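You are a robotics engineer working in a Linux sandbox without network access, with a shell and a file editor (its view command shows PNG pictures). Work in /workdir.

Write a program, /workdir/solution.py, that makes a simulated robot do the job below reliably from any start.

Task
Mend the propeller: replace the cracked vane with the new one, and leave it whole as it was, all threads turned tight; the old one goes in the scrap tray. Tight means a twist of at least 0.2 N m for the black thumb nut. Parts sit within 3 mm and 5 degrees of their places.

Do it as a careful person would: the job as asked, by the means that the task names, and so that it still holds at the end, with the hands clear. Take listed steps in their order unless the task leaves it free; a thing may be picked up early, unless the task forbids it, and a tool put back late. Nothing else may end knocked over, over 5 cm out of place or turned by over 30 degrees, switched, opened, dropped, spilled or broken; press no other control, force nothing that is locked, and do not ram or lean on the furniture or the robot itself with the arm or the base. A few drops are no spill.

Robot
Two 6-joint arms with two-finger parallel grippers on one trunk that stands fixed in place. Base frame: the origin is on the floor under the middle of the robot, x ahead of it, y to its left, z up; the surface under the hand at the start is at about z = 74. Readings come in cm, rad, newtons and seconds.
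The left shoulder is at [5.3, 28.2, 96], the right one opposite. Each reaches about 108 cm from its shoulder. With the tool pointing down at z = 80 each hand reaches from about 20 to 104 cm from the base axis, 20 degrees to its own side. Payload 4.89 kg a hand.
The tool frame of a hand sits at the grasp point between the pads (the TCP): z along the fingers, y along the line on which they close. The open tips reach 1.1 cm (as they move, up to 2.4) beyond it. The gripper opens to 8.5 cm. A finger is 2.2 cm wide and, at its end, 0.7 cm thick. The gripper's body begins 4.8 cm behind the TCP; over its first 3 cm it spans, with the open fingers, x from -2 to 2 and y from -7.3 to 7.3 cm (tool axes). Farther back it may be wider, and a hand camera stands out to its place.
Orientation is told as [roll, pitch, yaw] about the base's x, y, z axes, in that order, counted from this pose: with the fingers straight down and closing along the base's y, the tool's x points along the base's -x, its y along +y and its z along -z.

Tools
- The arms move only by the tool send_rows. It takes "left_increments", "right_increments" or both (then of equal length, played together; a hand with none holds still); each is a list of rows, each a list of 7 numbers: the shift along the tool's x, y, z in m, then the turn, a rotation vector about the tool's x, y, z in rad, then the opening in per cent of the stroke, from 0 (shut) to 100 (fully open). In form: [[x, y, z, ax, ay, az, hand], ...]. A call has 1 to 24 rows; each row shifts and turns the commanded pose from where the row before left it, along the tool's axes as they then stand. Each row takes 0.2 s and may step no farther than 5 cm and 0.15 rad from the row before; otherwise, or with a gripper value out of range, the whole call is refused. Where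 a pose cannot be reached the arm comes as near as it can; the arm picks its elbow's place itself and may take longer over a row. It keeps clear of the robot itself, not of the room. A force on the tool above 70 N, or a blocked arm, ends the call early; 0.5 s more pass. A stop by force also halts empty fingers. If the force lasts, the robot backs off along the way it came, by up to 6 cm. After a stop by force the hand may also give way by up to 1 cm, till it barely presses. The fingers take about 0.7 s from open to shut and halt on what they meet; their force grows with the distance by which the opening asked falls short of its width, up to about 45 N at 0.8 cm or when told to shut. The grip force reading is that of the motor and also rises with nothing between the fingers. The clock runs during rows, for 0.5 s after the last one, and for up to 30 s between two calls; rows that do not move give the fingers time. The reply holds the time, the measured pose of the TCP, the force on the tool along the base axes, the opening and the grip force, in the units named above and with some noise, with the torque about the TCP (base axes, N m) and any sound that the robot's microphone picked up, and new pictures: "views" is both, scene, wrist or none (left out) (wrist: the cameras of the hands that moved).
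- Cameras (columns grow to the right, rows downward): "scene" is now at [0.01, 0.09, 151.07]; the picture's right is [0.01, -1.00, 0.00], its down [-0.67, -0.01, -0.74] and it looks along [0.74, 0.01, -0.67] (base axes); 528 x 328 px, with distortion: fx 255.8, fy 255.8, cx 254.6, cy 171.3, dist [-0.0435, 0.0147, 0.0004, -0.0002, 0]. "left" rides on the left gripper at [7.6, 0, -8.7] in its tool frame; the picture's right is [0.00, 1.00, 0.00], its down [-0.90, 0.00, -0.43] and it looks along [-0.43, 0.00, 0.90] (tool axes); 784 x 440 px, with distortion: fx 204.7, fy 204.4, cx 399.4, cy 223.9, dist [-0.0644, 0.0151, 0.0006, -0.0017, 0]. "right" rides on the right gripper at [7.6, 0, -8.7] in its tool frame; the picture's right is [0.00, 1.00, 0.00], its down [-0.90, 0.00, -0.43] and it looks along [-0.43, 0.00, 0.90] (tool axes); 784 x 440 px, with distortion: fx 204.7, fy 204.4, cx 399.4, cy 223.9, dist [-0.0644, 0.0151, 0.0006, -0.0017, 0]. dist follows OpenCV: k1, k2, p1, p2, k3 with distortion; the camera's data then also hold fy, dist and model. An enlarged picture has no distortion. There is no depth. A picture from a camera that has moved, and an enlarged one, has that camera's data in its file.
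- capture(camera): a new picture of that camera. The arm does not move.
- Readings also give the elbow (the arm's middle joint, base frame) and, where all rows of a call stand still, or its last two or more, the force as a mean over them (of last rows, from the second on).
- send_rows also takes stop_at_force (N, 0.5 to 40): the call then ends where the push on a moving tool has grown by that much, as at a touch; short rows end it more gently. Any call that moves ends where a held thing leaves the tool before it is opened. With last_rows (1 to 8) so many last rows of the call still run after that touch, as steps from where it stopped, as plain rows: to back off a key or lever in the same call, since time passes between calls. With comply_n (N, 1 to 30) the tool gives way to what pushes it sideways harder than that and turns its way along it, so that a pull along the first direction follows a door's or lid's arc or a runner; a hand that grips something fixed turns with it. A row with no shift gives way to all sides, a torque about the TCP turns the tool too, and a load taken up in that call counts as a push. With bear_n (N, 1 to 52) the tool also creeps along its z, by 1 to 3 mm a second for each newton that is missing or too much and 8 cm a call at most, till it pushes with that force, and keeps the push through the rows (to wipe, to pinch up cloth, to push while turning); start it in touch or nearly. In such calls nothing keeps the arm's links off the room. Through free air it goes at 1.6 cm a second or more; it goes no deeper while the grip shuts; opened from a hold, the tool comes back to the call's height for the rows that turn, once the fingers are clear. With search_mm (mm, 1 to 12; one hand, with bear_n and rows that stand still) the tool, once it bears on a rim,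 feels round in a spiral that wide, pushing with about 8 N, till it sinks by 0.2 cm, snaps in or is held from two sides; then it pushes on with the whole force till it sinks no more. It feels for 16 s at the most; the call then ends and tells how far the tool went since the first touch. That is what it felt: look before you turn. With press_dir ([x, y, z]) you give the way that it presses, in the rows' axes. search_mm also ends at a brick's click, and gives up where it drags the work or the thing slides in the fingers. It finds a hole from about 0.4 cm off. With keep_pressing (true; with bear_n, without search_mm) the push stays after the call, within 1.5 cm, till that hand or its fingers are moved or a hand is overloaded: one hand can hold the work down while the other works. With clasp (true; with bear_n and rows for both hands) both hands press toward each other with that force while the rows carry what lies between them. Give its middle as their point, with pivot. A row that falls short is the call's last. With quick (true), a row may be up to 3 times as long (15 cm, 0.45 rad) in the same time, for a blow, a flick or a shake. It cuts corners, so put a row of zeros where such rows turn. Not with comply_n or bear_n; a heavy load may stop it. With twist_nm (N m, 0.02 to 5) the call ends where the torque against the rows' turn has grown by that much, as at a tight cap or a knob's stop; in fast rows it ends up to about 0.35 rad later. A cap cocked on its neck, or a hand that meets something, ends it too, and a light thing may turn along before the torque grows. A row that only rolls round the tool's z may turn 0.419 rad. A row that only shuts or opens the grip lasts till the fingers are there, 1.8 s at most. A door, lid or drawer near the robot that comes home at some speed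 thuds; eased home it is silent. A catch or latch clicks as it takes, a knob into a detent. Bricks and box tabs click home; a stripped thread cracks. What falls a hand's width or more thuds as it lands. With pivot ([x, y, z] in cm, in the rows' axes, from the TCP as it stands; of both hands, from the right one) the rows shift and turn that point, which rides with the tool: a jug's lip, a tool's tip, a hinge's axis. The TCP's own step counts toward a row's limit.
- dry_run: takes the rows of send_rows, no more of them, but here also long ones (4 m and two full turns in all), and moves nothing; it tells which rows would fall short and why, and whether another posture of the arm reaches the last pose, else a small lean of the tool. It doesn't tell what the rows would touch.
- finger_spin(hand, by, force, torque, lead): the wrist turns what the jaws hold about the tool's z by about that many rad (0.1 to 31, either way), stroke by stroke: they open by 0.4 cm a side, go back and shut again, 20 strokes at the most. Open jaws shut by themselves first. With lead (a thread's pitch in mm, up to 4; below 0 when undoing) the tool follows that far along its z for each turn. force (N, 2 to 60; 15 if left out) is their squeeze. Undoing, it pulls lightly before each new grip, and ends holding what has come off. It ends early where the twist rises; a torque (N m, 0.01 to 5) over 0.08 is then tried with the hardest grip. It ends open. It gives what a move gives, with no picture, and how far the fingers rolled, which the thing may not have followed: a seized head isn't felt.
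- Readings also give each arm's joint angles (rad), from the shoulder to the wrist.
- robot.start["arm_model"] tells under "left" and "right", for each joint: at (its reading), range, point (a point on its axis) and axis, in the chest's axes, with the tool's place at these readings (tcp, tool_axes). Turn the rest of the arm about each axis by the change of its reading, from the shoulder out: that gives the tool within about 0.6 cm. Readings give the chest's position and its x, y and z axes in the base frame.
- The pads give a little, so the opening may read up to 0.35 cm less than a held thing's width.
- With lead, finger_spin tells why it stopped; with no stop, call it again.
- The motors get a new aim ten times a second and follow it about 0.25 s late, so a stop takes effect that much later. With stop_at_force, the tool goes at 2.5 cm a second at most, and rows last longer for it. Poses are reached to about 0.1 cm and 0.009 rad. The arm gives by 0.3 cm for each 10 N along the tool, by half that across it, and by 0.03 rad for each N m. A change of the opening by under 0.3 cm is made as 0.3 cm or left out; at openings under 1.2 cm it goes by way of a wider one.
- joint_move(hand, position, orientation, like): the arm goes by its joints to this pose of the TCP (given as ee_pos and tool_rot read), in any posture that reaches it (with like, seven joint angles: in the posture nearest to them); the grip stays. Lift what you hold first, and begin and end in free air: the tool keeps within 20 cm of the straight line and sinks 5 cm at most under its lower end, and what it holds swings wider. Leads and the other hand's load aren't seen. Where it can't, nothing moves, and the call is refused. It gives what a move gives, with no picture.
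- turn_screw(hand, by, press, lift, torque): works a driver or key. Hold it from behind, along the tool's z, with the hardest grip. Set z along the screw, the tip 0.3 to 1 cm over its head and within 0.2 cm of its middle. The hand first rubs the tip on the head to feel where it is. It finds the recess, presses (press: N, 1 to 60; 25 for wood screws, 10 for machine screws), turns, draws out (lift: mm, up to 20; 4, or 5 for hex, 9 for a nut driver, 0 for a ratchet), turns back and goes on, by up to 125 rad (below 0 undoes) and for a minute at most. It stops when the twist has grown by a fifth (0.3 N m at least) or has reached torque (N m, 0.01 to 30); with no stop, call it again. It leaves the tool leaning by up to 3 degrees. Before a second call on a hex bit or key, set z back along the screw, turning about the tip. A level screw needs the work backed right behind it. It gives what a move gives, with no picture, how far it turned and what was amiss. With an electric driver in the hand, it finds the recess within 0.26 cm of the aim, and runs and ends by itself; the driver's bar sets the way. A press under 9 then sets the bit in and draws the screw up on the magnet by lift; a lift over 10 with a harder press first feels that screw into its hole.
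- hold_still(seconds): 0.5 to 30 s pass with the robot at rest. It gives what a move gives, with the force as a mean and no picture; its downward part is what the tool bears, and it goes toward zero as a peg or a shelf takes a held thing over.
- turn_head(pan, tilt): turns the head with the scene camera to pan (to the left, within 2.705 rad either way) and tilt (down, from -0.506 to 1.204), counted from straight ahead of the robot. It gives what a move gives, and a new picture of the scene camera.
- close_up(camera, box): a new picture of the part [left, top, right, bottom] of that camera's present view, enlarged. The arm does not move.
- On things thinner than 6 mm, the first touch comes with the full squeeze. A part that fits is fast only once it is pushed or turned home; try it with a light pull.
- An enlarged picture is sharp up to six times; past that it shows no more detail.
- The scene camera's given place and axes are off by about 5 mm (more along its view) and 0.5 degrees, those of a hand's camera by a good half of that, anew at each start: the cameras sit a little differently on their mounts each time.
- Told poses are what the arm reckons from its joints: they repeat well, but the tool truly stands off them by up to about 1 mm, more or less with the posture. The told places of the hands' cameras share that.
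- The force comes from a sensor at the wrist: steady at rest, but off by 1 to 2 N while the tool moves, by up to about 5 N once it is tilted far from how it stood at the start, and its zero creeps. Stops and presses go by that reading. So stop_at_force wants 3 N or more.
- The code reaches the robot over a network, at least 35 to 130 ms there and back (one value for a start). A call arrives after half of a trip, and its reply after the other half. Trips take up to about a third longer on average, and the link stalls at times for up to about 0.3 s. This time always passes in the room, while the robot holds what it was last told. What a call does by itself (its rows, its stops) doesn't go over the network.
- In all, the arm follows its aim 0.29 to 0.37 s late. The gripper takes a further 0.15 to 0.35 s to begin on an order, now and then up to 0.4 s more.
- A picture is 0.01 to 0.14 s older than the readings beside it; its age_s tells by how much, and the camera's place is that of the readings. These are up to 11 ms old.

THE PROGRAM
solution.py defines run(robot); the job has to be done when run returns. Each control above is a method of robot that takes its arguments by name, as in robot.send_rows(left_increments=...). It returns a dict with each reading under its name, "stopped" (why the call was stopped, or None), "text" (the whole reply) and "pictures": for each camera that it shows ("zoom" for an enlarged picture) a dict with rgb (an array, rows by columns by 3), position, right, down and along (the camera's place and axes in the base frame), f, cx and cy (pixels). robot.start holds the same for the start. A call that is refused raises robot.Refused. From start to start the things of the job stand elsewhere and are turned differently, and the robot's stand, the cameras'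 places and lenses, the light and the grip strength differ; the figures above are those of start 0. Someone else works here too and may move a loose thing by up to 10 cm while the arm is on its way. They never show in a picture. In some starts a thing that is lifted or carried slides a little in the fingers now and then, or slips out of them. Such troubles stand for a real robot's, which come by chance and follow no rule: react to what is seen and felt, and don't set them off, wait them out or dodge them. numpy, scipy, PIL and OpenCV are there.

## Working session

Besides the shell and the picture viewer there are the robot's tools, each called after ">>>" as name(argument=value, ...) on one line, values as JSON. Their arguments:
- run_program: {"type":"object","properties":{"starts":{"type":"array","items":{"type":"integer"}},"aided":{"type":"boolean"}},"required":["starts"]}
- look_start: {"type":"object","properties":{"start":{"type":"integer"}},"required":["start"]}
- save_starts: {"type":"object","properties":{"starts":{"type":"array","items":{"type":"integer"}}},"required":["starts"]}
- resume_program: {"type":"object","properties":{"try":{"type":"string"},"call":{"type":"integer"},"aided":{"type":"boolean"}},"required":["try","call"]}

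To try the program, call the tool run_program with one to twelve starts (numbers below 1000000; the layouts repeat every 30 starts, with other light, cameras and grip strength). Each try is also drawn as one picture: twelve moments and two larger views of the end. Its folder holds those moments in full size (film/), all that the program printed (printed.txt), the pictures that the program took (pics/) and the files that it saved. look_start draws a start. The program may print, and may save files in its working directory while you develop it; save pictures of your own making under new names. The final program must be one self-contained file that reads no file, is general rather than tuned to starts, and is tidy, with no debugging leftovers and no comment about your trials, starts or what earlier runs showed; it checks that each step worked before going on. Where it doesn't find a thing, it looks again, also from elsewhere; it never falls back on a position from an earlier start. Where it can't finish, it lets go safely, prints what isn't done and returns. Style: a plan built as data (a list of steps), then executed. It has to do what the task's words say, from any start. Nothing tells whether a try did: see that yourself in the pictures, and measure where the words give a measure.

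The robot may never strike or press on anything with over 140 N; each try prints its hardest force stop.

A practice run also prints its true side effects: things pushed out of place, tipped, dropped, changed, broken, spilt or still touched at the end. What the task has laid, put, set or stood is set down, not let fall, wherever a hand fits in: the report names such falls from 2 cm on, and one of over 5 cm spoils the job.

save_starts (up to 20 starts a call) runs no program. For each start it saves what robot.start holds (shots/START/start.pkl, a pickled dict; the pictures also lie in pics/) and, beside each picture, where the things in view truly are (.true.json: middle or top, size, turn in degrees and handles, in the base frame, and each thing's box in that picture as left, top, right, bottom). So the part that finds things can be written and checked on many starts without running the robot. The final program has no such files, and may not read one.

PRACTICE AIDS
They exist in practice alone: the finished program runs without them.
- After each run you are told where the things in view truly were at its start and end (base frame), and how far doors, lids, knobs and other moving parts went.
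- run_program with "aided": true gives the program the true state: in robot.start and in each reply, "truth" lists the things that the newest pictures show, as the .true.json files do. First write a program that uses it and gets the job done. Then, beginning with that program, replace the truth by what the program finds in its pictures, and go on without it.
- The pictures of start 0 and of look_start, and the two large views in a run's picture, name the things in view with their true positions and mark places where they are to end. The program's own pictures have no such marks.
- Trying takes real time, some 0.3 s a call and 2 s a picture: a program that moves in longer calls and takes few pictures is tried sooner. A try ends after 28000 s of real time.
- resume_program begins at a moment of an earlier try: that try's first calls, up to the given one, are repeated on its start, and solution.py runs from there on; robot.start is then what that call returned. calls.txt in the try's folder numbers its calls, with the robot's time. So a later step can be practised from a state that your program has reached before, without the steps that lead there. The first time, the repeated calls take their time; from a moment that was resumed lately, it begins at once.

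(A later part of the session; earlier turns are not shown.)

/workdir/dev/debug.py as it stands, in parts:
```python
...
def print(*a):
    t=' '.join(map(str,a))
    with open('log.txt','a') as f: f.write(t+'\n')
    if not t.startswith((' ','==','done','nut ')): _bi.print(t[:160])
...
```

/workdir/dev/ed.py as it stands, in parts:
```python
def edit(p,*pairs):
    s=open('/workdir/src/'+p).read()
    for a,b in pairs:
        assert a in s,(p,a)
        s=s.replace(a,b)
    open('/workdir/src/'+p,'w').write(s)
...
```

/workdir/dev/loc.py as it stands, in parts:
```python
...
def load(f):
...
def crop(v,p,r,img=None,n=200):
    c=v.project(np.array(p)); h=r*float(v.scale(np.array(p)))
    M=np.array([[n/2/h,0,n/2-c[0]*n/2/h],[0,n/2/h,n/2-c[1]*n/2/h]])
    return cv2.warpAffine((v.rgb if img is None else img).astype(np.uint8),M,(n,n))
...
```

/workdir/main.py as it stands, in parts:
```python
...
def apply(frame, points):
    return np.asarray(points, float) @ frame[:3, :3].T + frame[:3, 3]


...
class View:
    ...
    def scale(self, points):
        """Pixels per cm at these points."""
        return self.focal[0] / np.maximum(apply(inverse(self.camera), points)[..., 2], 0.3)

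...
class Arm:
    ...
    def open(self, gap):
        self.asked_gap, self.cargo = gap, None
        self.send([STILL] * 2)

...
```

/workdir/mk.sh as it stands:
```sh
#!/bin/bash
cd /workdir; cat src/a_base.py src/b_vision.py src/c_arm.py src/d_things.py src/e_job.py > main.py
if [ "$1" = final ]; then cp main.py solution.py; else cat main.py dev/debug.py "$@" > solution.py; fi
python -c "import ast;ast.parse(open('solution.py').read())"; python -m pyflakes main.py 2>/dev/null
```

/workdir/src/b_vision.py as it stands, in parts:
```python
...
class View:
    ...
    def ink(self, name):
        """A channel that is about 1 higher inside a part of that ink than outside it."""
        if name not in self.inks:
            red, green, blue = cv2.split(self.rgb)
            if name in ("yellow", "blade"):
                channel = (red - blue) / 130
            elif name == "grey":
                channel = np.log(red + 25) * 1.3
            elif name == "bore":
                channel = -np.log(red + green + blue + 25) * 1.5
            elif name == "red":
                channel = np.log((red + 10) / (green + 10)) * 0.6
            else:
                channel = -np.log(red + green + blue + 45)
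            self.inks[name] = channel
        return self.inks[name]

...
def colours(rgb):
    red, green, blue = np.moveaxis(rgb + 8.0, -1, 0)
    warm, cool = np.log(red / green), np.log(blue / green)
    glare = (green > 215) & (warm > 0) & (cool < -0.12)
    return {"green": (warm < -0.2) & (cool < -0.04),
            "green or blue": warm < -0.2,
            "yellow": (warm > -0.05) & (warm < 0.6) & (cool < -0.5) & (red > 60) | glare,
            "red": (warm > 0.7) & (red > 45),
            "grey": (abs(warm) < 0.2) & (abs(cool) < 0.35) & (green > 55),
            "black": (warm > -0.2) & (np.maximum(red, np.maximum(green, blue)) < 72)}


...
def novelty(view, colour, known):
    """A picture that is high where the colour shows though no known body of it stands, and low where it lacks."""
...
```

```bash
cd /workdir; sed -n 640,960p src/e_job.py; cat dev/debug.py dev/inject.py dev/x_par.py dev/loc.py dev/t8.py
```

```text
            self.body.call("hold_still", seconds=0.5)
            zero.append(arm.reading("ft_torque")[2])
        arm.grip(NUT_WIDTH)
        twists = [0.0]
        while arm.room_to_roll(1) > 0.4:
            arm.roll(0.3 if twists[-1] < 0.17 and len(twists) > 1 else 0.14, 0.0, pace=0.07)
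            twists.append(float(arm.reading("ft_torque")[2] - np.mean(zero)))
            slipping = len(twists) > 8 and np.median(twists[-8:]) > LEAST_TIGHT
            if min(twists[-2:]) > TIGHT - 0.04 and twists[-1] > TIGHT or slipping:
                break
        arm.open(NUT_GAP)
        arm.lift(HOVER)
        if np.median(twists[-3:]) < LEAST_TIGHT and min(twists[-2:]) < LEAST_TIGHT:
            raise Trouble(f"nut {k + 1} is not tight yet")
        print(f"nut {k + 1} took {max(twists):.2f} N m")

    # .................................................................... plate

    def boss_hold(self, plate, above=0.0):
        """The tool pose on the boss with two holes in sight and the last joint nearest its middle."""
        arm, centre = self.worker, place(plate)
        turn = min((wrap(heading(plate @ stud_pose(k)) - arm.azimuth(centre)) for k in range(3)), key=abs)
        return arm.upright(centre, centre[2] + BOSS_GRIP + above, turn)

    def take_boss(self, plate):
        arm = self.worker
        hold = self.boss_hold(plate)
        arm.move(raised(hold, 1.8))
        arm.settle(raised(hold, 1.8), 0.07)
        if arm.feel(hold, force=6, step=0.4):
            raise Trouble("a finger came down on the boss")
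        arm.grip(BOSS_WIDTH)

    def turn_for_vane(self):
        """The least turn of the propeller after which the hands can get at the vane's slot."""
        for turn in sorted(np.radians(np.arange(-20, 21, 2)), key=abs):
            holds = [pinch(self.propeller.pose @ pose(yaw=turn + extra) @ slot_pose(0)) for extra in (-0.06, 0, 0.06)]
            if self.body.right.reaches(*holds, raised(holds[1], 4.5)):
                return turn
        raise Trouble("the vane's slot is out of reach")

    def slide_hub(self, goal):
        """Slide the propeller, of which the working hand has hold, to another pose on the bench."""
        arm = self.worker
        arm.move(goal @ inverse(self.propeller.pose) @ arm.pose, step=0.4)
        self.propeller.pose = goal

    def take_off_plate(self):
        arm, propeller = self.worker, self.propeller
        if not propeller.plate_on:
            return
        self.approach(arm, propeller, lambda: at_height(self.boss_hold(propeller.pose @ propeller.seat()), HOVER),
                      BOSS_GAP)
        turn = self.turn_for_vane()
        empty = arm.load()
        self.take_boss(propeller.pose @ propeller.seat())
        if turn:
            self.slide_hub(propeller.pose @ pose(yaw=turn))
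            arm.roll(math.copysign(0.015, turn), 0.0)
        self.plate.pose = propeller.pose @ propeller.seat()
        arm.take(self.plate)
        propeller.plate_on = False
        low = arm.pose
        arm.lift(OVER_STUDS + BOSS_GRIP, step=0.4)
        if arm.load() - empty > 3.5:
            propeller.plate_on, self.plate.astray = True, False
            arm.feel(low, step=0.2)
            arm.open(BOSS_GAP)
            raise Trouble("the plate sticks on the studs")
        self.park(arm)
        self.approach(arm, self.plate, lambda: at_height(self.boss_hold(self.plate.pose), HOVER))
        self.plate.astray = False

    def put_on_plate(self):
        arm, propeller, plate = self.worker, self.propeller, self.plate
        if propeller.plate_on:
            return
        self.approach(arm, propeller, lambda: at_height(self.boss_hold(propeller.pose @ propeller.seat()), HOVER),
                      FULL_GAP)
        plate.astray = True
        self.approach(arm, plate, lambda: at_height(self.boss_hold(plate.pose), HOVER), BOSS_GAP)
        self.take_boss(plate.pose)
        plate.pose = plate.pose @ pose(yaw=2 * SIXTH * round(wrap(arm.yaw - heading(plate.pose)) / (2 * SIXTH)))
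        arm.take(plate)

        def over(z):
            seat = propeller.pose @ propeller.seat()
            return arm.carrying(pose(*place(seat)[:2], z, tool_yaw(self.boss_hold(seat))))

        measured = propeller.pose
        self.approach(arm, propeller, lambda: over(OVER_STUDS + 0.1))
        if apart(place(measured), place(propeller.pose)) < 0.4:
            propeller.pose = measured
        view = arm.look(apply(arm.cargo_pose, plate.middle), plate.radius, at_cargo=True)
        result = fit([view], plate.parts(), arm.cargo_pose, (0.4, 0.2, 0.2, 0.01, 0.04, 0.04))
        if result.share < 0.55:
            raise Trouble("the plate does not sit in the fingers as it should")
        arm.held = inverse(arm.pose) @ result.pose
        arm.settle(over(OVER_STUDS), 0.05)
        if not self.work_in(arm, over(BENCH + PLATE_SEAT), 0.35, 3):
            raise Trouble("the plate did not go onto the studs")
        propeller.plate_on, arm.cargo = True, None
        off = inverse(self.home) @ propeller.pose
        if abs(heading(off)) > 0.08 or np.linalg.norm(place(off)) > 1.0:
            self.slide_hub(self.home)
        arm.open(BOSS_GAP)
        arm.lift(HOVER)

    # .................................................................... vanes

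    def pick_vane(self, arm, vane):
        """Pinch the vane's neck and draw it up."""
        vane.astray = not vane.socketed
        self.approach(arm, vane, lambda: pinch(vane.pose, 3.5), NECK_GAP)
        hold = pinch(vane.pose)
        arm.move(pinch(vane.pose, 1.1), step=1.5)
        arm.settle(pinch(vane.pose, 1.1), 0.06)
        if arm.feel(hold, force=3.0, step=0.08) and arm.pose[2, 3] > hold[2, 3] + 0.2:
            raise Trouble("a finger came down on the vane")
        arm.grip(NECK_WIDTH)
        found = vane.pose, vane.socketed, vane.astray
        try:
            arm.take(vane)
            arm.move(raised(arm.pose, 0.9), step=0.2)
        except Lost:
            vane.pose, vane.socketed, vane.astray = found
            raise
        vane.socketed = False
        if vane is self.old_vane:
            self.propeller.vanes.discard(0)
        arm.move(raised(arm.pose, 1.3), step=0.3)
        self.gauge_vane(arm)

    def gauge_vane(self, arm):
        """See from its root how the held vane sits in the fingers."""
        neck = pose(x=3.1, z=1.35)
        grip = arm.held @ neck
        square = pose(grip[0, 3], 0, grip[2, 3], pitch=math.atan2(-grip[2, 0], grip[0, 0]))
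        view = arm.look(apply(arm.cargo_pose, [1, 0, ROOT_HEIGHT]), 2.5, at_cargo=True)
        result = fit([view], moved(vane_parts()[:2], inverse(neck)), arm.pose @ square,
                     (0.3, 0.05, 0, 0, 0, 0.02), (0.6, 0.3, 0.12, 0.06))
        if result.share < 0.55:
            raise Trouble("the vane does not sit in the fingers as it should")
        arm.held = inverse(arm.pose) @ result.pose @ inverse(neck)

    def rest_in_tray(self, arm, wrist):
        """A pose of a vane on the tray's floor that the arm reaches with little turning of its last joint."""
        options = []
        for x, y, yaw, end in itertools.product((0, -1.2, 1.2), (0, -1.5, 1.5), (0, -0.4, 0.4), (0, math.pi)):
            rest = self.tray.pose @ pose(x, y, TRAY_FLOOR + 0.35, yaw + end) @ pose(x=-6.2)
            hold = pinch(rest)
            if self.tray.distance(apply(rest, self.old_vane.points())).max() < -1.5 \
                    and arm.reaches(raised(hold, 4.5), hold, spare=0.15):
                options.append((abs(arm.solve(hold)[0][5] - wrist) + math.hypot(x, y) + 2 * abs(yaw), rest))
        return min(options, key=lambda option: option[0], default=(None, None))

    def scrap_old_vane(self):
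        propeller, vane = self.propeller, self.old_vane
        for _ in range(2):
            if self.scrapped:
                return
            if vane.socketed:
                vane.pose = propeller.pose @ slot_pose(0, loose=True)
            costs = {arm: self.rest_in_tray(arm, arm.solve(pinch(vane.pose))[0][5])[0] for arm in self.arms
                     if arm.reaches(pinch(vane.pose), pinch(vane.pose, 4.5), spare=0.09)}
            if not costs:
                raise Trouble("no hand reaches the cracked vane")
            arm = min(costs, key=lambda able: math.inf if costs[able] is None else costs[able])
            if vane.socketed:
                self.approach(arm, propeller, lambda: raised(pinch(propeller.pose @ slot_pose(0)), 4.5), NECK_GAP)
                vane.pose = propeller.pose @ slot_pose(0, loose=True)
            self.pick_vane(arm, vane)
            if costs[arm] is not None:
                return self.lay_in_tray(arm)
            self.park(arm)
        raise Trouble("the cracked vane could not be brought to the tray")

    def lay_in_tray(self, arm):
        vane = self.old_vane

        def rest():
            frame = self.rest_in_tray(arm, arm.reading("joint angles")[6])[1]
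            if frame is None:
                raise Trouble("the tray is out of reach")
            return frame

        self.approach(arm, self.tray, lambda: arm.carrying(at_height(rest(), BENCH + TRAY_RIM + 0.8)))
        self.set_down(arm, rest())
        arm.move(self.overview(arm, self.tray.centre))
        if not (self.sight(arm, self.tray) and self.spot(vane, [arm.view()], self.tray.centre, 10, "red")
                and self.in_tray(vane)):
            raise Trouble("the cracked vane is not seen in the tray")
        self.scrapped, vane.astray = True, False

    def fit_new_vane(self):
        arm, propeller, vane = self.body.right, self.propeller, self.new_vane
        if 0 in propeller.vanes:
            return
        self.make_way(arm)
        arm.lift(HOVER + 2)
        arm.move(raised(pinch(vane.pose), 8))
        self.pick_vane(arm, vane)

        def over(z):
            return arm.carrying(at_height(propeller.pose @ slot_pose(0) @ pose(x=0.09), z))

        self.approach(arm, propeller, lambda: over(OVER_STUDS + 0.4))
        self.gauge_vane(arm)
        for _ in range(3):
            self.approach(arm, propeller, lambda: over(BENCH + HUB_TOP + 0.6))
            self.gauge_vane(arm)
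            arm.settle(over(BENCH + HUB_TOP + 0.3), 0.04)
            arm.feel(over(BENCH + ROOT_FLOOR - 0.05), force=3.0, step=0.08)
            if arm.wiggle_down(over(BENCH + ROOT_FLOOR + 0.25)[2, 3]):
                break
        else:
            raise Trouble("the root did not go into its slot")
        arm.open(NECK_GAP)
        arm.move(raised(arm.pose, 3.5), step=1.0)
        vane.pose, vane.socketed = propeller.pose @ slot_pose(0, loose=True), True
        seated = apply(vane.pose, [1, 0, ROOT_HEIGHT])
        if not self.sight(arm, vane) or np.linalg.norm(apply(vane.pose, [1, 0, ROOT_HEIGHT]) - seated) > 0.35:
            vane.socketed = False
            raise Trouble("the new vane does not sit in its slot")
        propeller.vanes.add(0)
        vane.astray = False
        arm.lift(HOVER + 2)

    # ................................................................... ending

    def inspect(self):
        arm, propeller = self.worker, self.propeller
        self.approach(arm, propeller, lambda: arm.upright(propeller.centre, HOVER), FULL_GAP)
        if self.crack_shares(arm).max() > 0.004:
            raise Trouble("a blade still shows a crack")

    def clear_hands(self):
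        self.steadied = None
        for arm in self.arms:
            arm.lift(HOVER + 3, step=1.0)
        for arm in self.arms:
            self.retire(arm)

    def let_go(self):
        """Set down whatever is held, then open the hands and raise them."""
        for arm in self.arms:
            if arm is self.helper and self.steadied is not None:
                continue
            if arm.cargo:
                try:
                    self.park(arm)
                except Trouble as trouble:
                    print(f"setting down: {trouble}")
            if arm.cargo:
                arm.feel(at_height(arm.pose, BENCH + 2.5), step=0.25)
                arm.cargo.dropped(arm.cargo_pose)
            if arm.asked_gap == 0:
                arm.open(arm.gap + 1.0)
            arm.lift(HOVER, step=1.0)

    def recover(self):
        self.let_go()
        self.gather()
        if self.propeller.dragged:
            self.bring_home()
            self.propeller.dragged = False


# ------------------------------------------------------------------------ plan

Step = namedtuple("Step", "title action arguments", defaults=[()])
PLAN = [
    Step("find the propeller, the new vane and the tray", Job.survey),
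    Step("find the cracked vane", Job.study_propeller),
    Step("check the helping hand's camera", Job.calibrate, ("helper",)),
    Step("check the working hand's camera", Job.calibrate, ("worker",)),
    Step("bring the nuts within reach", Job.draw_nearer),
    *[Step(f"take off nut {k + 1}", Job.take_off_nut, (k,)) for k in NUTS],
    Step("release the propeller", Job.unsteady),
    Step("take off the clamp plate", Job.take_off_plate),
    Step("put the cracked vane in the scrap tray", Job.scrap_old_vane),
    Step("fit the new vane", Job.fit_new_vane),
    Step("put the clamp plate back", Job.put_on_plate),
    *[step for k in NUTS for step in (Step(f"put nut {k + 1} on its stud", Job.put_on_nut, (k,)),
                                      Step(f"run nut {k + 1} down", Job.run_down_nut, (k,)))],
    Step("bring the propeller back to its place", Job.bring_home),
    *[Step(f"tighten nut {k + 1}", Job.tighten_nut, (k,)) for k in NUTS],
    *[Step(f"check that nut {k + 1} is still tight", Job.tighten_nut, (k,)) for k in NUTS],
    Step("release the propeller", Job.unsteady),
    Step("look the propeller over", Job.inspect),
    Step("take the hands clear", Job.clear_hands),
]
RETRIES = 7


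def attempt(job, step):
    try:
        step.action(job, *step.arguments)
    except Trouble as trouble:
        print(f"{step.title}: {trouble}")
        return False
    return True


def carry_out(job, step):
    """Do a step; where it goes wrong, put things in order and try again."""
    recovery = Step(step.title, Job.recover)
    return attempt(job, step) or any(attempt(job, recovery) and attempt(job, step) for _ in range(RETRIES))


def run(robot):
    job = Job(robot)
    for index, step in enumerate(PLAN):
        if not carry_out(job, step):
            for last in (Step("let go", Job.let_go), Step("take the hands clear", Job.clear_hands)):
                attempt(job, last)
            print("Not done: " + "; ".join(left.title for left in PLAN[index:]))
            return
        print(f"done: {step.title}")


# ===== development wrapper =====
import pickle as _pk, sys as _sys, time as _time
_T0=_time.process_time()
import builtins as _bi
def print(*a):
    t=' '.join(map(str,a))
    with open('log.txt','a') as f: f.write(t+'\n')
    if not t.startswith((' ','==','done','nut ')): _bi.print(t[:160])
def _show(T): return np.r_[T[:3,3].round(2),np.degrees(Rotation.from_matrix(T[:3,:3]).as_euler('xyz'))[::-1].round(1)].tolist()
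_S={'n':0,'body':None,'truth':{}}
_call=Body.call
def _dcall(self,control,**kw):
    _S['n']+=1; _S['body']=self
    r=_call(self,control,**kw)
    if r.get('stopped'):
        side='left' if 'left_increments' in kw else 'right'
        print('      #%d t%.0f STOP %s %s F%s'%(_S['n'],self.readings['clock'],r['stopped'][:100].split(';')[0],r.get(side+'_ee_pos'),r.get(side+'_ft_force')))
    for k,v in r.items():
        if ('sound' in k or 'heard' in k or 'out of reach' in k or 'short' in k): print('      #%d %s: %s'%(_S['n'],k,v))
    for l in r.get('text','').split('\n'):
        if any(w in l for w in ('thud','crack','click','microphone')) and 'cracked vane' not in l: print('      #%d TEXT %s'%(_S['n'],l[:200]))
    if r.get('truth'): _S['truth']=[t for t in r['truth'] if 'centre' in t]
    return r
Body.call=_dcall
_fit=fit
def _near(p):
    if not _S['truth']: return ''
    t=min(_S['truth'],key=lambda t:np.linalg.norm(np.array(t['centre'])-p)); return ' | %s %s %s t%s'%(t['name'][-9:],t['centre'],t['yaw'],t['tilt'])
def fit(views,parts,start,spread,*a,**k):
    r=_fit(views,parts,start,spread,*a,**k)
    if _S.get('quiet'): return r
    who=_sys._getframe(1); name=who.f_code.co_name+':'+getattr(who.f_locals.get('self'),'name','')
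    pts=np.concatenate([p.points for p in parts]); mid=apply(r.pose,(pts.max(0)+pts.min(0))/2)
    print('    #%d t%.0f fit %s %s sh %.2f n %d'%(_S['n'],_S['body'].readings['clock'],name,_show(r.pose),r.share,r.count)+_near(mid)+(' corr %s'%untwist(r.correction).round(4).tolist() if k.get('calibrate') else ''))
    return r
_match=Plan.match
def _dmatch(self,*a):
    r=_match(self,*a); print('    #%d match %s %.2f %s'%(_S['n'],_sys._getframe(1).f_locals.get('thing',Thing).name,r[0],None if r[1] is None else _show(r[1])[:4])); return r
Plan.match=_dmatch
_cs=Job.crack_shares
def _dcs(self,arm):
    r=_cs(self,arm); print('    cracks',r.round(4).tolist()); return r
Job.crack_shares=_dcs
_settle=Arm.settle
def _dsettle(self,target,within,tries=5):
    n=_S['n']; _settle(self,target,within,tries); print('      #%d settle %d calls, off %s'%(_S['n'],_S['n']-n,(place(self.pose)-place(target)).round(2).tolist()))
Arm.settle=_dsettle
_roll=Arm.roll
def _droll(self,angle,gap,*a,**k):
    r=_roll(self,angle,gap,*a,**k)
    if gap==0: print('      #%d roll %.2f p %s F %s Tz %s gap %.2f'%(_S['n'],angle,self.reading('ee_pos').tolist(),self.reading('ft_force').tolist(),self.reading('ft_torque')[2],self.gap))
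    return r
Arm.roll=_droll
_load=Arm.load
def _dload(self):
    r=_load(self); print('      load %.2f'%r); return r
Arm.load=_dload
_carry=carry_out
def _state(job):
    import copy
    d={k:v for k,v in job.__dict__.items() if k not in ('body','arms','worker','helper')}
    def plain(v):
        if isinstance(v,(Thing,Plan)): return ('obj',type(v).__name__,{a:b for a,b in v.__dict__.items()})
        if isinstance(v,list): return [plain(x) for x in v]
        return v
    d={k:plain(v) for k,v in d.items()}
    return dict(job=d,worker=job.worker and job.worker.side,arms={a.side:dict(correction=a.correction,asked_gap=a.asked_gap) for a in job.arms},n=_S['n'],start=job.body.robot.start)
def carry_out(job,step):
    i=[k for k,s in enumerate(PLAN) if s is step][0]
    print('== step %d %s  (call %d, t %.0f, cpu %.0f)'%(i,step.title,_S['n'],job.body.readings['clock'],_time.process_time()-_T0))
    st=_state(job)
    if i>0: st['start']=None
    if i>1: st['job']['bench']=None
    _pk.dump(st,open('state%02d.pkl'%i,'wb'))
    return _carry(job,step)
_locate=Job.locate
_vr=Job.views_round
def _dvr(self,arm,point,radius):
    v=_vr(self,arm,point,radius); _S.setdefault('views',[]).append(v); return v
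Job.views_round=_dvr
def _dlocate(self,arm,thing):
    _S['views']=[]; before=thing.pose; _S['quiet']=True; t0=_time.process_time()
    try: _locate(self,arm,thing)
    finally:
        _S['quiet']=False
        T=[t for t in _S['truth'] if t['name'][-4:]==thing.name[-4:]]
        pts=thing.points(); mid=apply(thing.pose,(pts.max(0)+pts.min(0))/2)
        t=min(T,key=lambda t:np.linalg.norm(np.array(t['centre'])-mid)) if T else None
        print('  LOC #%d %s mid %s tilt %.0f r %.1f cpu %.0f | %s'%(_S['n'],thing.name,mid.round(1).tolist(),np.degrees(tilt(thing.pose)),apart(mid,self.propeller.centre),_time.process_time()-t0,t and (t['centre'],t['tilt'],round(float(np.linalg.norm(t['centre']-mid)),2))))
        for vs in _S['views']:
            for v in vs: v.inks={}
        _pk.dump(dict(views=[[dict(v.__dict__,rgb=v.rgb.astype(np.uint8)) for v in vs] for vs in _S['views']],kind=type(thing).__name__,name=thing.name,before=before,after=thing.pose,known=self.surroundings(thing),truth=_S['truth']),open('loc%03d.pkl'%_S['n'],'wb'))
Job.locate=_dlocate
_bg=Job.best_grip
def _dbg(self,arm,thing,obstacles):
    r=_bg(self,arm,thing,obstacles); print('  GRIP',r and (_show(r[0]@FINGERS_DOWN),r[1],round(r[2],2))); return r
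Job.best_grip=_dbg

# ===== emulated slips =====
_INJ={'done':set(),'step':'','rng':None,'k':0}
_carry2=carry_out
def carry_out(job,step):
    _INJ['step']=step.title; _INJ['job']=job
    if _INJ['rng'] is None: _INJ['rng']=np.random.default_rng(int(abs(job.body.robot.start['right_ee_pos'][0]*1000))+SEED)
    _INJ['r']=_INJ['rng'].uniform(0,1); _INJ['on']=_INJ['rng'].uniform()<CHANCE
    if step.title==LAST: return False
    return _carry2(job,step)
_travel=Arm.travel
def _itravel(self,poses):
    key=_INJ['step']
    if self.cargo is not None and _INJ['on'] and key not in _INJ['done'] and len(poses)>4 and apart(place(poses[0]),place(poses[-1]))>5:
        th=self.cargo; hub=_INJ['job'].propeller.centre
        r=np.array([apart(apply(p@self.held,th.middle),hub) for p in poses])
        idx=np.nonzero(r<(16 if isinstance(th,Nut) else 20))[0]
        if isinstance(th,Vane) and _INJ['r']*10%1<0.25: idx=np.arange(len(poses))
        if len(idx):
            i=int(np.clip(idx[int(_INJ['r']*len(idx))],1,len(poses)-1)); _INJ['done'].add(key)
            rows=[]
            ps=poses[:i+3]
            for k,(a,b) in enumerate(zip(ps,ps[1:])):
                row=untwist(inverse(a)@b); rows.append([*map(float,row[:3]/100),*map(float,row[3:]),0.0 if k<i-2 else 100*(th.width+0.9)/FULL_GAP])
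            rows+=[[0.0]*6+[rows[-1][6]]]*2
            cut=max(0,len(rows)-20)
            for part in (rows[:cut][:24],rows[:cut][24:],rows[cut:]):
                if part: self.body.call('send_rows',**{self.side+'_increments':part})
            print('INJECT %s r=%.1f'%(th.name,r[i]))
            self.body.call('hold_still',seconds=1.0)
            self.send([STILL]*3); self.send([STILL]*3)
    return _travel(self,poses)
Arm.travel=_itravel
SEED,CHANCE,LAST=0,1.0,'tighten nut 1'
import pickle,sys,glob,time
exec(open('/workdir/main.py').read())
def load(f):
    d=pickle.load(open(f,'rb')); R=[]
    for vs in d['views']:
        r=[]
        for v in vs:
            o=object.__new__(View); o.__dict__.update(v); o.rgb=o.rgb.astype(np.float32); r.append(o)
        R.append(r)
    d['views']=R
    th={'Nut':Nut,'Plate':Plate}[d['kind']]() if d['kind']!='Vane' else Vane(d['name'])
    th.socketed=False; th.pose=d['before']; d['thing']=th
    return d
def crop(v,p,r,img=None,n=200):
    c=v.project(np.array(p)); h=r*float(v.scale(np.array(p)))
    M=np.array([[n/2/h,0,n/2-c[0]*n/2/h],[0,n/2/h,n/2-c[1]*n/2/h]])
    return cv2.warpAffine((v.rgb if img is None else img).astype(np.uint8),M,(n,n))
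def draw(v,parts,frame,col=(0,255,255)):
    im=v.rgb.astype(np.uint8).copy()
    for p in parts:
        cv2.polylines(im,[cv2.convexHull(np.round(v.project(apply(frame,p.points))).astype(np.int32))],True,col,1)
    return im
exec(open('/workdir/dev/loc.py').read())
rows=[]
for s in (11,12,14,16,18,19,20,21):
    fs=sorted(glob.glob(f'runs/025_start{s}/loc*.pkl'))
    d=load(fs[0] if s not in (16,18) else fs[3]); th=d['thing']
    T=[t for t in d['truth'] if 'nut' in t['name']]; t=min(T,key=lambda t:t['centre'][2]); print(s,t['centre'],t['tilt'])
    row=[crop(v,t['centre'],3.5,n=170) for v in d['views'][0]]
    row+=[crop(v,t['centre'],3.5,np.dstack([127+127*novelty(v,'black',d['known'])]*3),n=170) for v in d['views'][0]]
    row+=[crop(v,t['centre'],3.5,draw(v,th.parts(),d['after']),n=170) for v in d['views'][-1]]
    rows.append(np.hstack(row))
cv2.imwrite('/tmp/m.png',np.vstack(rows)[...,::-1])
```

```bash
cd /workdir; for s in 11 12 14 16 18 19 20 21; do echo "== $s"; grep -E "LOC|GRIP|INJECT" runs/025_start$s/log.txt | head -14 | cut -c1-150; done; ls runs/025_start1[12]/ | head -60; nproc
```

```text
== 11
INJECT thumb nut r=6.2
  LOC #86 thumb nut mid [83.4, 6.7, 78.1] tilt 0 r 5.0 cpu 6 | ([83.4, 6.8, 78.1], 0, 0.1)
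  GRIP ([83.38, 6.71, 80.58, 90.0, 0.0, 0.0], 2.44, 0.6)
  LOC #113 thumb nut mid [71.9, -15.9, 76.3] tilt 153 r 22.3 cpu 6 | ([72.1, -16.0, 75.1], 0, 1.2)
  GRIP ([72.08, -16.06, 77.5, -40.8, 0.0, 0.0], 2.44, 0.6)
  LOC #138 thumb nut mid [62.0, -6.4, 78.9] tilt 13 r 20.4 cpu 4 | ([71.6, -16.1, 75.1], 73, 14.13)
  LOC #153 thumb nut mid [52.7, 1.5, 78.9] tilt 19 r 26.1 cpu 4 | ([75.7, 3.1, 78.0], 0, 23.09)
  LOC #168 thumb nut mid [52.7, 1.5, 78.9] tilt 19 r 26.1 cpu 3 | ([75.7, 3.1, 78.0], 0, 23.09)
  LOC #182 thumb nut mid [52.7, 1.5, 78.9] tilt 19 r 26.1 cpu 3 | ([75.7, 3.1, 78.0], 0, 23.09)
  LOC #196 thumb nut mid [52.7, 1.5, 78.9] tilt 19 r 26.1 cpu 3 | ([75.7, 3.1, 78.0], 0, 23.09)
  LOC #210 thumb nut mid [52.7, 1.5, 78.9] tilt 19 r 26.1 cpu 3 | ([75.7, 3.1, 78.0], 0, 23.09)
  LOC #224 thumb nut mid [52.7, 1.5, 78.9] tilt 19 r 26.1 cpu 3 | ([75.7, 3.1, 78.0], 0, 23.09)
== 12
INJECT thumb nut r=7.6
  LOC #85 thumb nut mid [95.4, 7.6, 75.7] tilt 106 r 11.7 cpu 5 | ([95.5, 7.6, 75.2], 90, 0.49)
  LOC #100 thumb nut mid [84.0, 9.0, 78.1] tilt 0 r 3.8 cpu 6 | ([84.1, 9.0, 78.0], 0, 0.14)
  GRIP ([83.99, 9.04, 80.59, 90.0, 0.0, 0.0], 2.44, np.float64(0.33))
  LOC #128 thumb nut mid [75.6, 26.0, 78.1] tilt 0 r 22.5 cpu 5 | ([75.7, 26.0, 78.0], 0, 0.12)
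  GRIP ([75.6, 26.05, 80.57, 105.0, 0.0, 0.0], 2.44, 0.6)
  LOC #156 thumb nut mid [75.5, 55.6, 78.1] tilt 0 r 51.1 cpu 5 | ([75.6, 55.6, 78.0], 0, 0.12)
  GRIP ([75.5, 55.64, 80.58, 135.0, 0.0, 0.0], 2.44, 0.6)
  LOC #183 thumb nut mid [71.0, 61.6, 78.0] tilt 1 r 57.8 cpu 5 | ([71.1, 61.5, 78.0], 0, 0.1)
  GRIP ([71.04, 61.56, 80.56, 135.0, 0.0, 0.0], 2.44, 0.6)
  LOC #210 thumb nut mid [93.7, 55.1, 78.1] tilt 0 r 50.8 cpu 5 | ([93.8, 55.1, 78.0], 0, 0.1)
  GRIP ([93.72, 55.13, 80.57, 120.0, 0.0, 0.0], 2.44, 0.6)
  LOC #237 thumb nut mid [89.5, 63.2, 78.1] tilt 0 r 58.2 cpu 5 | ([89.6, 63.1, 78.0], 0, 0.1)
  GRIP ([89.54, 63.15, 80.58, 135.0, 0.0, 0.0], 2.44, 0.6)
== 14
INJECT thumb nut r=5.1
  LOC #86 thumb nut mid [83.8, 11.4, 78.7] tilt 0 r 3.8 cpu 5 | ([83.8, 11.4, 78.6], 0, 0.07)
  GRIP ([83.83, 11.35, 81.17, 90.0, 0.0, 0.0], 2.44, 0.6)
  LOC #114 thumb nut mid [93.9, 30.2, 75.1] tilt 0 r 22.4 cpu 4 | ([93.5, 30.5, 75.1], 0, 0.53)
  LOC #131 thumb nut mid [93.9, 30.2, 75.1] tilt 0 r 22.4 cpu 4 | ([93.5, 30.5, 75.1], 0, 0.53)
  LOC #148 thumb nut mid [93.9, 30.2, 75.1] tilt 0 r 22.4 cpu 5 | ([93.5, 30.5, 75.1], 0, 0.53)
  LOC #165 thumb nut mid [93.9, 30.2, 75.1] tilt 0 r 22.4 cpu 4 | ([93.5, 30.5, 75.1], 0, 0.53)
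  LOC #182 thumb nut mid [93.9, 30.2, 75.1] tilt 0 r 22.4 cpu 4 | ([93.5, 30.5, 75.1], 0, 0.53)
  LOC #199 thumb nut mid [93.7, 30.2, 75.1] tilt 0 r 22.3 cpu 4 | ([93.5, 30.5, 75.1], 0, 0.39)
  LOC #216 thumb nut mid [93.9, 30.2, 75.1] tilt 0 r 22.4 cpu 4 | ([93.5, 30.5, 75.1], 0, 0.53)
== 16
INJECT thumb nut r=12.8
  LOC #85 thumb nut mid [90.1, 13.3, 75.8] tilt 160 r 10.8 cpu 5 | ([90.2, 13.1, 75.1], 0, 0.68)
  GRIP ([90.24, 13.07, 76.95, 113.7, 0.0, 0.0], 2.44, np.float64(0.36))
  LOC #112 thumb nut mid [92.0, 25.9, 75.2] tilt 72 r 22.9 cpu 5 | ([92.0, 25.8, 75.1], 73, 0.11)
  GRIP ([91.45, 26.84, 77.17, -61.6, -14.3, 0.0], 2.44, np.float64(0.56))
  LOC #139 thumb nut mid [91.5, 26.7, 75.2] tilt 1 r 23.3 cpu 6 | ([91.5, 26.7, 75.1], 0, 0.09)
INJECT thumb nut r=13.3
  LOC #190 thumb nut mid [76.4, 13.8, 75.2] tilt 0 r 11.8 cpu 6 | ([76.4, 13.7, 75.1], 0, 0.12)
  GRIP ([76.41, 13.78, 77.71, 60.0, 0.0, 0.0], 2.44, 0.6)
  LOC #217 thumb nut mid [79.9, 10.4, 76.8] tilt 117 r 6.9 cpu 4 | ([82.0, 1.3, 78.0], 0, 9.36)
  LOC #232 thumb nut mid [69.0, 21.4, 75.8] tilt 163 r 22.4 cpu 5 | ([69.0, 21.4, 75.1], 0, 0.73)
  GRIP ([69.12, 21.52, 77.01, -136.5, 0.0, 0.0], 2.44, 0.6)
  LOC #260 thumb nut mid [69.4, 21.4, 75.1] tilt 74 r 22.1 cpu 5 | ([69.4, 21.3, 75.1], 73, 0.09)
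  GRIP ([68.58, 20.6, 77.11, 44.2, -14.3, 0.0], 2.44, np.float64(0.51))
== 18
INJECT thumb nut r=14.6
  LOC #85 thumb nut mid [94.6, 7.0, 75.2] tilt 87 r 14.6 cpu 6 | ([94.6, 6.9, 75.2], 90, 0.07)
  GRIP ([93.61, 7.57, 77.01, -32.4, -14.3, -0.0], 2.44, np.float64(0.41))
  LOC #112 thumb nut mid [90.8, 19.1, 75.2] tilt 0 r 20.5 cpu 5 | ([90.8, 19.0, 75.1], 0, 0.11)
INJECT thumb nut r=3.9
  LOC #166 thumb nut mid [77.6, -0.6, 79.0] tilt 115 r 3.9 cpu 6 | ([77.8, -0.7, 78.6], 0, 0.42)
  GRIP ([77.79, -0.63, 80.46, -25.0, -14.3, 0.0], 2.44, np.float64(0.07))
  LOC #192 thumb nut mid [70.4, -18.7, 76.3] tilt 159 r 22.4 cpu 5 | ([70.6, -18.8, 75.1], 0, 1.19)
  GRIP ([70.61, -18.83, 77.47, 132.3, 0.0, 0.0], 2.44, 0.6)
  LOC #220 thumb nut mid [60.9, -8.0, 78.8] tilt 11 r 22.1 cpu 4 | ([70.5, -19.3, 75.1], 73, 15.3)
  LOC #235 thumb nut mid [70.3, -18.7, 75.3] tilt 24 r 22.7 cpu 5 | ([70.5, -19.3, 75.1], 73, 0.69)
  LOC #250 thumb nut mid [61.1, -8.5, 78.8] tilt 14 r 22.1 cpu 3 | ([70.5, -19.3, 75.1], 73, 14.74)
  LOC #265 thumb nut mid [70.5, -19.2, 75.1] tilt 70 r 23.1 cpu 5 | ([70.5, -19.3, 75.1], 73, 0.09)
  GRIP ([70.04, -18.25, 77.14, -63.4, -14.3, 0.0], 2.44, np.float64(0.54))
== 19
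INJECT thumb nut r=6.0
  LOC #86 thumb nut mid [74.9, 10.8, 76.5] tilt 15 r 4.5 cpu 5 | ([75.3, 10.3, 78.0], 0, 1.68)
  LOC #101 thumb nut mid [75.2, 11.2, 76.6] tilt 8 r 4.7 cpu 6 | ([75.3, 10.3, 78.0], 0, 1.67)
  LOC #116 thumb nut mid [75.2, 11.3, 76.7] tilt 13 r 4.7 cpu 6 | ([75.3, 10.3, 78.0], 0, 1.67)
  LOC #131 thumb nut mid [75.2, 11.2, 76.6] tilt 8 r 4.7 cpu 6 | ([75.3, 10.3, 78.0], 0, 1.68)
  LOC #146 thumb nut mid [63.5, 16.7, 78.9] tilt 19 r 16.8 cpu 4 | ([75.3, 10.3, 78.0], 0, 13.42)
  LOC #161 thumb nut mid [76.1, 11.6, 75.3] tilt 51 r 4.8 cpu 5 | ([75.3, 10.3, 78.0], 0, 3.11)
  LOC #176 thumb nut mid [75.2, 11.3, 76.6] tilt 9 r 4.8 cpu 5 | ([75.3, 10.3, 78.0], 0, 1.69)
== 20
INJECT thumb nut r=3.8
  LOC #85 thumb nut mid [83.6, 1.4, 78.6] tilt 0 r 3.9 cpu 5 | ([83.6, 1.4, 78.6], 0, 0.05)
  GRIP ([83.62, 1.41, 81.16, 90.0, 0.0, 0.0], 2.44, 0.6)
  LOC #111 thumb nut mid [91.4, 19.9, 75.9] tilt 164 r 22.8 cpu 5 | ([91.5, 20.0, 75.1], 0, 0.77)
  GRIP ([91.55, 20.05, 77.04, -165.0, 0.0, 0.0], 2.44, 0.6)
  LOC #139 thumb nut mid [91.5, 19.7, 75.2] tilt 73 r 22.1 cpu 5 | ([91.4, 19.7, 75.1], 73, 0.09)
  GRIP ([90.62, 18.98, 77.13, 39.3, -14.3, -0.0], 2.44, np.float64(0.53))
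  LOC #166 thumb nut mid [91.0, 20.7, 75.9] tilt 167 r 23.4 cpu 6 | ([91.0, 20.8, 75.1], 0, 0.76)
  GRIP ([91.1, 20.85, 77.03, -165.0, 0.0, 0.0], 2.44, 0.6)
  LOC #194 thumb nut mid [90.4, 20.5, 75.2] tilt 73 r 22.3 cpu 5 | ([90.3, 20.5, 75.1], 73, 0.09)
  GRIP ([89.47, 19.83, 77.15, 36.5, -14.3, 0.0], 2.44, np.float64(0.54))
  LOC #221 thumb nut mid [91.0, 20.9, 75.8] tilt 163 r 23.4 cpu 5 | ([91.1, 20.8, 75.1], 0, 0.76)
  GRIP ([91.13, 20.69, 77.03, 124.2, 0.0, 0.0], 2.44, 0.6)
  LOC #247 thumb nut mid [91.3, 20.9, 75.2] tilt 73 r 23.7 cpu 5 | ([91.3, 20.9, 75.1], 73, 0.08)
== 21
INJECT thumb nut r=9.3
  LOC #85 thumb nut mid [84.8, -27.8, 75.2] tilt 2 r 10.4 cpu 5 | ([84.9, -27.9, 75.1], 180, 0.1)
  LOC #100 thumb nut mid [84.8, -27.7, 75.1] tilt 1 r 10.3 cpu 5 | ([84.9, -27.9, 75.1], 180, 0.19)
  LOC #115 thumb nut mid [84.8, -27.8, 75.2] tilt 9 r 10.4 cpu 6 | ([84.9, -27.9, 75.1], 180, 0.16)
  LOC #130 thumb nut mid [84.9, -27.7, 75.2] tilt 2 r 10.2 cpu 5 | ([84.9, -27.9, 75.1], 180, 0.23)
  LOC #145 thumb nut mid [84.9, -27.6, 75.2] tilt 2 r 10.2 cpu 6 | ([84.9, -27.9, 75.1], 180, 0.27)
  LOC #160 thumb nut mid [84.9, -27.6, 75.1] tilt 2 r 10.2 cpu 5 | ([84.9, -27.9, 75.1], 180, 0.26)
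  LOC #175 thumb nut mid [84.9, -27.7, 75.1] tilt 1 r 10.3 cpu 5 | ([84.9, -27.9, 75.1], 180, 0.2)
runs/025_start11/:
calls.txt
film
film.png
loc086.pkl
loc113.pkl
loc138.pkl
loc153.pkl
loc168.pkl
loc182.pkl
loc196.pkl
loc210.pkl
loc224.pkl
log.txt
pics
printed.txt
solution.py
state00.pkl
state01.pkl
state02.pkl
state03.pkl
state04.pkl
state05.pkl

runs/025_start12/:
calls.txt
film
film.png
loc085.pkl
loc100.pkl
loc128.pkl
loc156.pkl
loc183.pkl
loc210.pkl
loc237.pkl
loc265.pkl
loc292.pkl
loc320.pkl
loc347.pkl
loc374.pkl
loc401.pkl
loc430.pkl
loc457.pkl
loc485.pkl
loc512.pkl
loc539.pkl
loc566.pkl
loc585.pkl
loc604.pkl
loc632.pkl
loc659.pkl
loc686.pkl
loc713.pkl
loc741.pkl
loc770.pkl
loc797.pkl
loc824.pkl
loc851.pkl
loc878.pkl
loc905.pkl
2
```

```bash
cd /workdir; cat > dev/t9.py <<'E'
exec(open('/workdir/dev/loc.py').read())
rows=[]
for f in ['11/loc113','14/loc114','16/loc085','19/loc086','21/loc085','18/loc166','12/loc085']:
    d=load(f'runs/025_start{f}.pkl'); th=d['thing']
    T=[t for t in d['truth'] if 'nut' in t['name']]; m=apply(d['after'],[0,0,1.1]); t=min(T,key=lambda t:np.linalg.norm(t['centre']-m)); print(f,t['centre'],t['tilt'],[v.rgb.shape for v in d['views'][-1]][0],[round(float(v.scale(m))) for v in d['views'][-1]])
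    row=[crop(v,t['centre'],2.6,n=200) for v in d['views'][-1]]
    row+=[crop(v,t['centre'],2.6,np.clip(v.rgb*2.5,0,255),n=200) for v in d['views'][-1]]
    rows.append(np.hstack(row))
cv2.imwrite('/tmp/m.png',np.vstack(rows)[...,::-1])
E
python dev/t9.py
```

```text
11/loc113 [72.1, -16.0, 75.1] 0 (443, 784, 3) [46, 47, 46]
14/loc114 [93.5, 30.5, 75.1] 0 (443, 784, 3) [43, 43, 43]
16/loc085 [90.2, 13.1, 75.1] 0 (443, 784, 3) [44, 44, 43]
19/loc086 [75.3, 10.3, 78.0] 0 (443, 784, 3) [42, 42, 42]
21/loc085 [84.9, -27.9, 75.1] 180 (443, 784, 3) [43, 43, 43]
18/loc166 [77.8, -0.7, 78.6] 0 (443, 784, 3) [44, 45, 44]
12/loc085 [95.5, 7.6, 75.2] 90 (443, 784, 3) [43, 44, 42]
```

View /tmp/m.png

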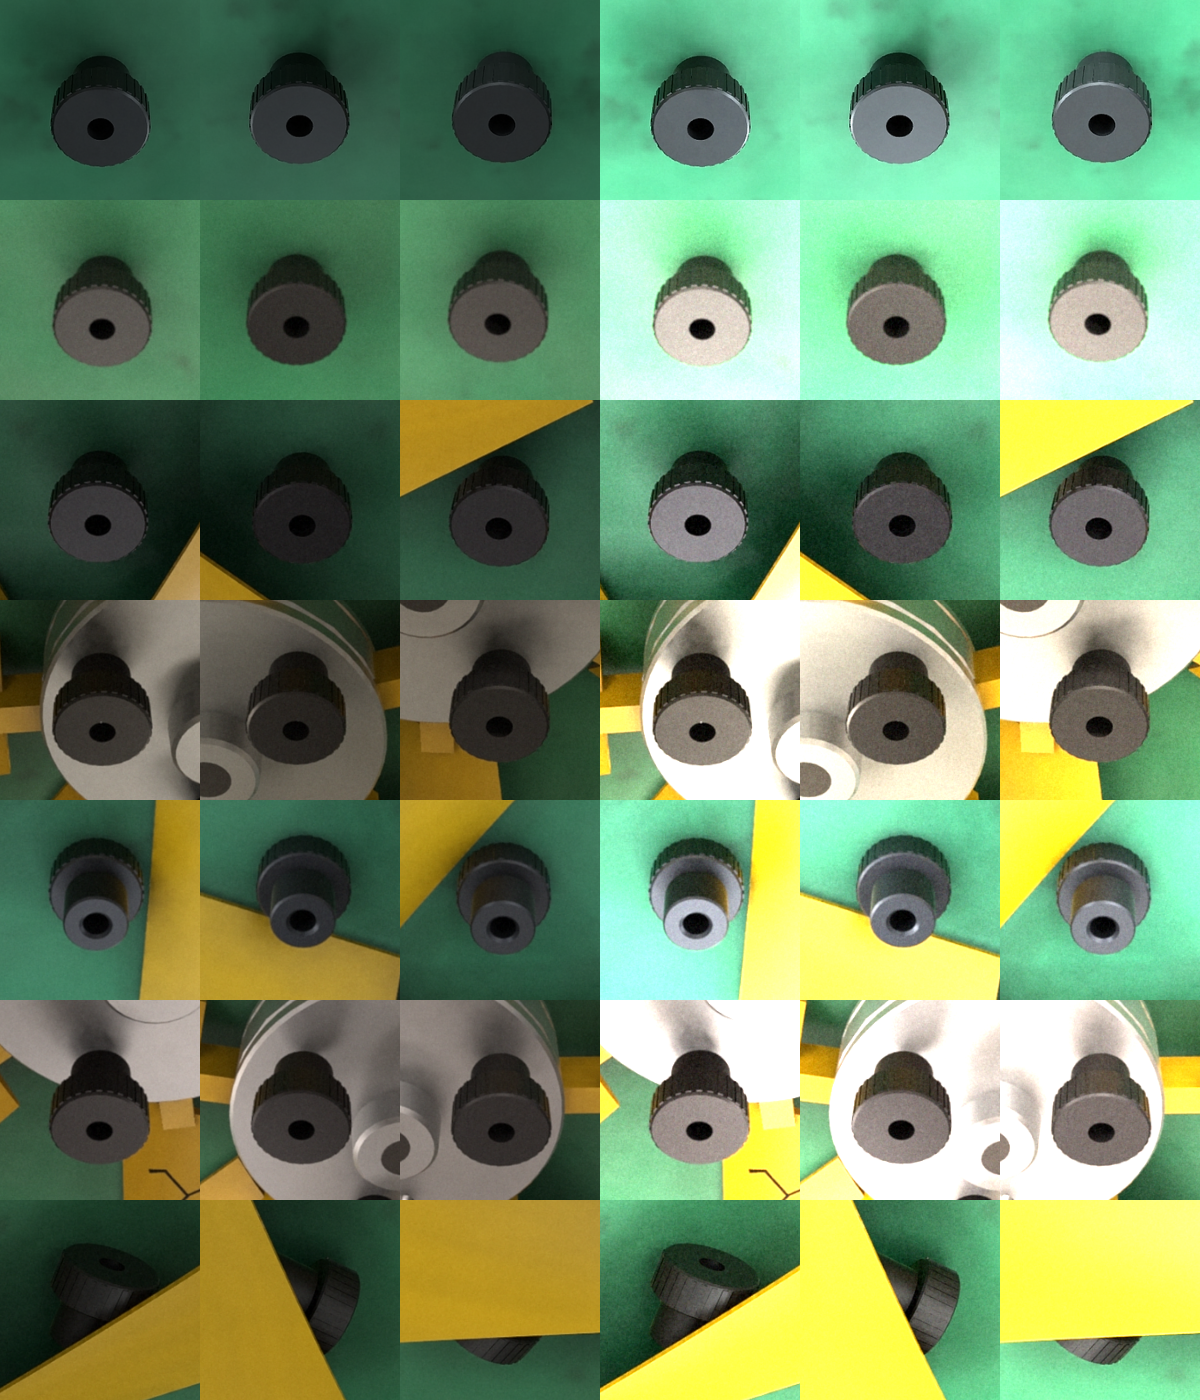

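```bash
cd /workdir; cp -r src src_v2; cat > /tmp/e.py <<'E'
exec(open('dev/ed.py').read())
edit('src/b_vision.py',
('''                channel = np.log((red + 10) / (green + 10)) * 0.6
            else:''','''                channel = np.log((red + 10) / (green + 10)) * 0.6
            elif name == "black":
                most, least = self.rgb.max(2) + 15, self.rgb.min(2) + 15
                channel = 1.2 * least / most - 0.9 * np.log(most)
            else:'''),
('''    return {"green": (warm < -0.2) & (cool < -0.04),
''','''    bench = (warm < -0.2) & (cool < -0.04)
    dark = 1.2 * np.percentile(green[bench], 75) if bench.mean() > 0.03 else 72
    return {"green": bench,
'''),
('''            "black": (warm > -0.2) & (np.maximum(red, np.maximum(green, blue)) < 72)}''',
'''            "black": (warm > -0.2) & (warm < 0.45) & (cool > -0.45) & (np.maximum(red, blue) < dark)}'''))
E
cat dev/ed.py; python /tmp/e.py; ./mk.sh; cat > dev/t9.py <<'E'
exec(open('/workdir/dev/loc.py').read())
rows=[]
for f in ['11/loc113','14/loc114','16/loc085','19/loc086','21/loc085','18/loc166','12/loc085','20/loc139']:
    d=load(f'runs/025_start{f}.pkl'); th=d['thing']
    T=[t for t in d['truth'] if 'nut' in t['name']]; m=apply(d['after'],[0,0,1.1]); t=min(T,key=lambda t:np.linalg.norm(t['centre']-m))
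    V=d['views'][-1]
    row=[crop(v,t['centre'],2.6,np.dstack([np.clip((v.ink('black')+4)*110,0,255)]*3),n=150) for v in V]
    row+=[crop(v,t['centre'],2.6,np.dstack([127+127*novelty(v,'black',d['known'])]*3),n=150) for v in V]
    row+=[crop(v,t['centre'],10,np.dstack([127+127*novelty(v,'black',d['known'])]*3),n=150) for v in d['views'][0]]
    rows.append(np.hstack(row))
cv2.imwrite('/tmp/m.png',np.vstack(rows)[...,::-1])
E
python dev/t9.py
```

```text
def edit(p,*pairs):
    s=open('/workdir/src/'+p).read()
    for a,b in pairs:
        assert a in s,(p,a)
        s=s.replace(a,b)
    open('/workdir/src/'+p,'w').write(s)
def between(p,a,b,new):
    s=open('/workdir/src/'+p).read(); i=s.index(a); j=s.index(b,i)
    open('/workdir/src/'+p,'w').write(s[:i]+new+s[j:])Traceback (most recent call last):
  File "/tmp/e.py", line 2, in <module>
    edit('src/b_vision.py',
    ~~~~^^^^^^^^^^^^^^^^^^^
    ('''                channel = np.log((red + 10) / (green + 10)) * 0.6
    ^^^^^^^^^^^^^^^^^^^^^^^^^^^^^^^^^^^^^^^^^^^^^^^^^^^^^^^^^^^^^^^^^^^^^
    ...<10 lines>...
    ('''            "black": (warm > -0.2) & (np.maximum(red, np.maximum(green, blue)) < 72)}''',
    ^^^^^^^^^^^^^^^^^^^^^^^^^^^^^^^^^^^^^^^^^^^^^^^^^^^^^^^^^^^^^^^^^^^^^^^^^^^^^^^^^^^^^^^^^^^^^
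    '''            "black": (warm > -0.2) & (warm < 0.45) & (cool > -0.45) & (np.maximum(red, blue) < dark)}'''))
    ^^^^^^^^^^^^^^^^^^^^^^^^^^^^^^^^^^^^^^^^^^^^^^^^^^^^^^^^^^^^^^^^^^^^^^^^^^^^^^^^^^^^^^^^^^^^^^^^^^^^^^^^^^^^^
  File "<string>", line 2, in edit
FileNotFoundError: [Errno 2] No such file or directory: '/workdir/src/src/b_vision.py'
```

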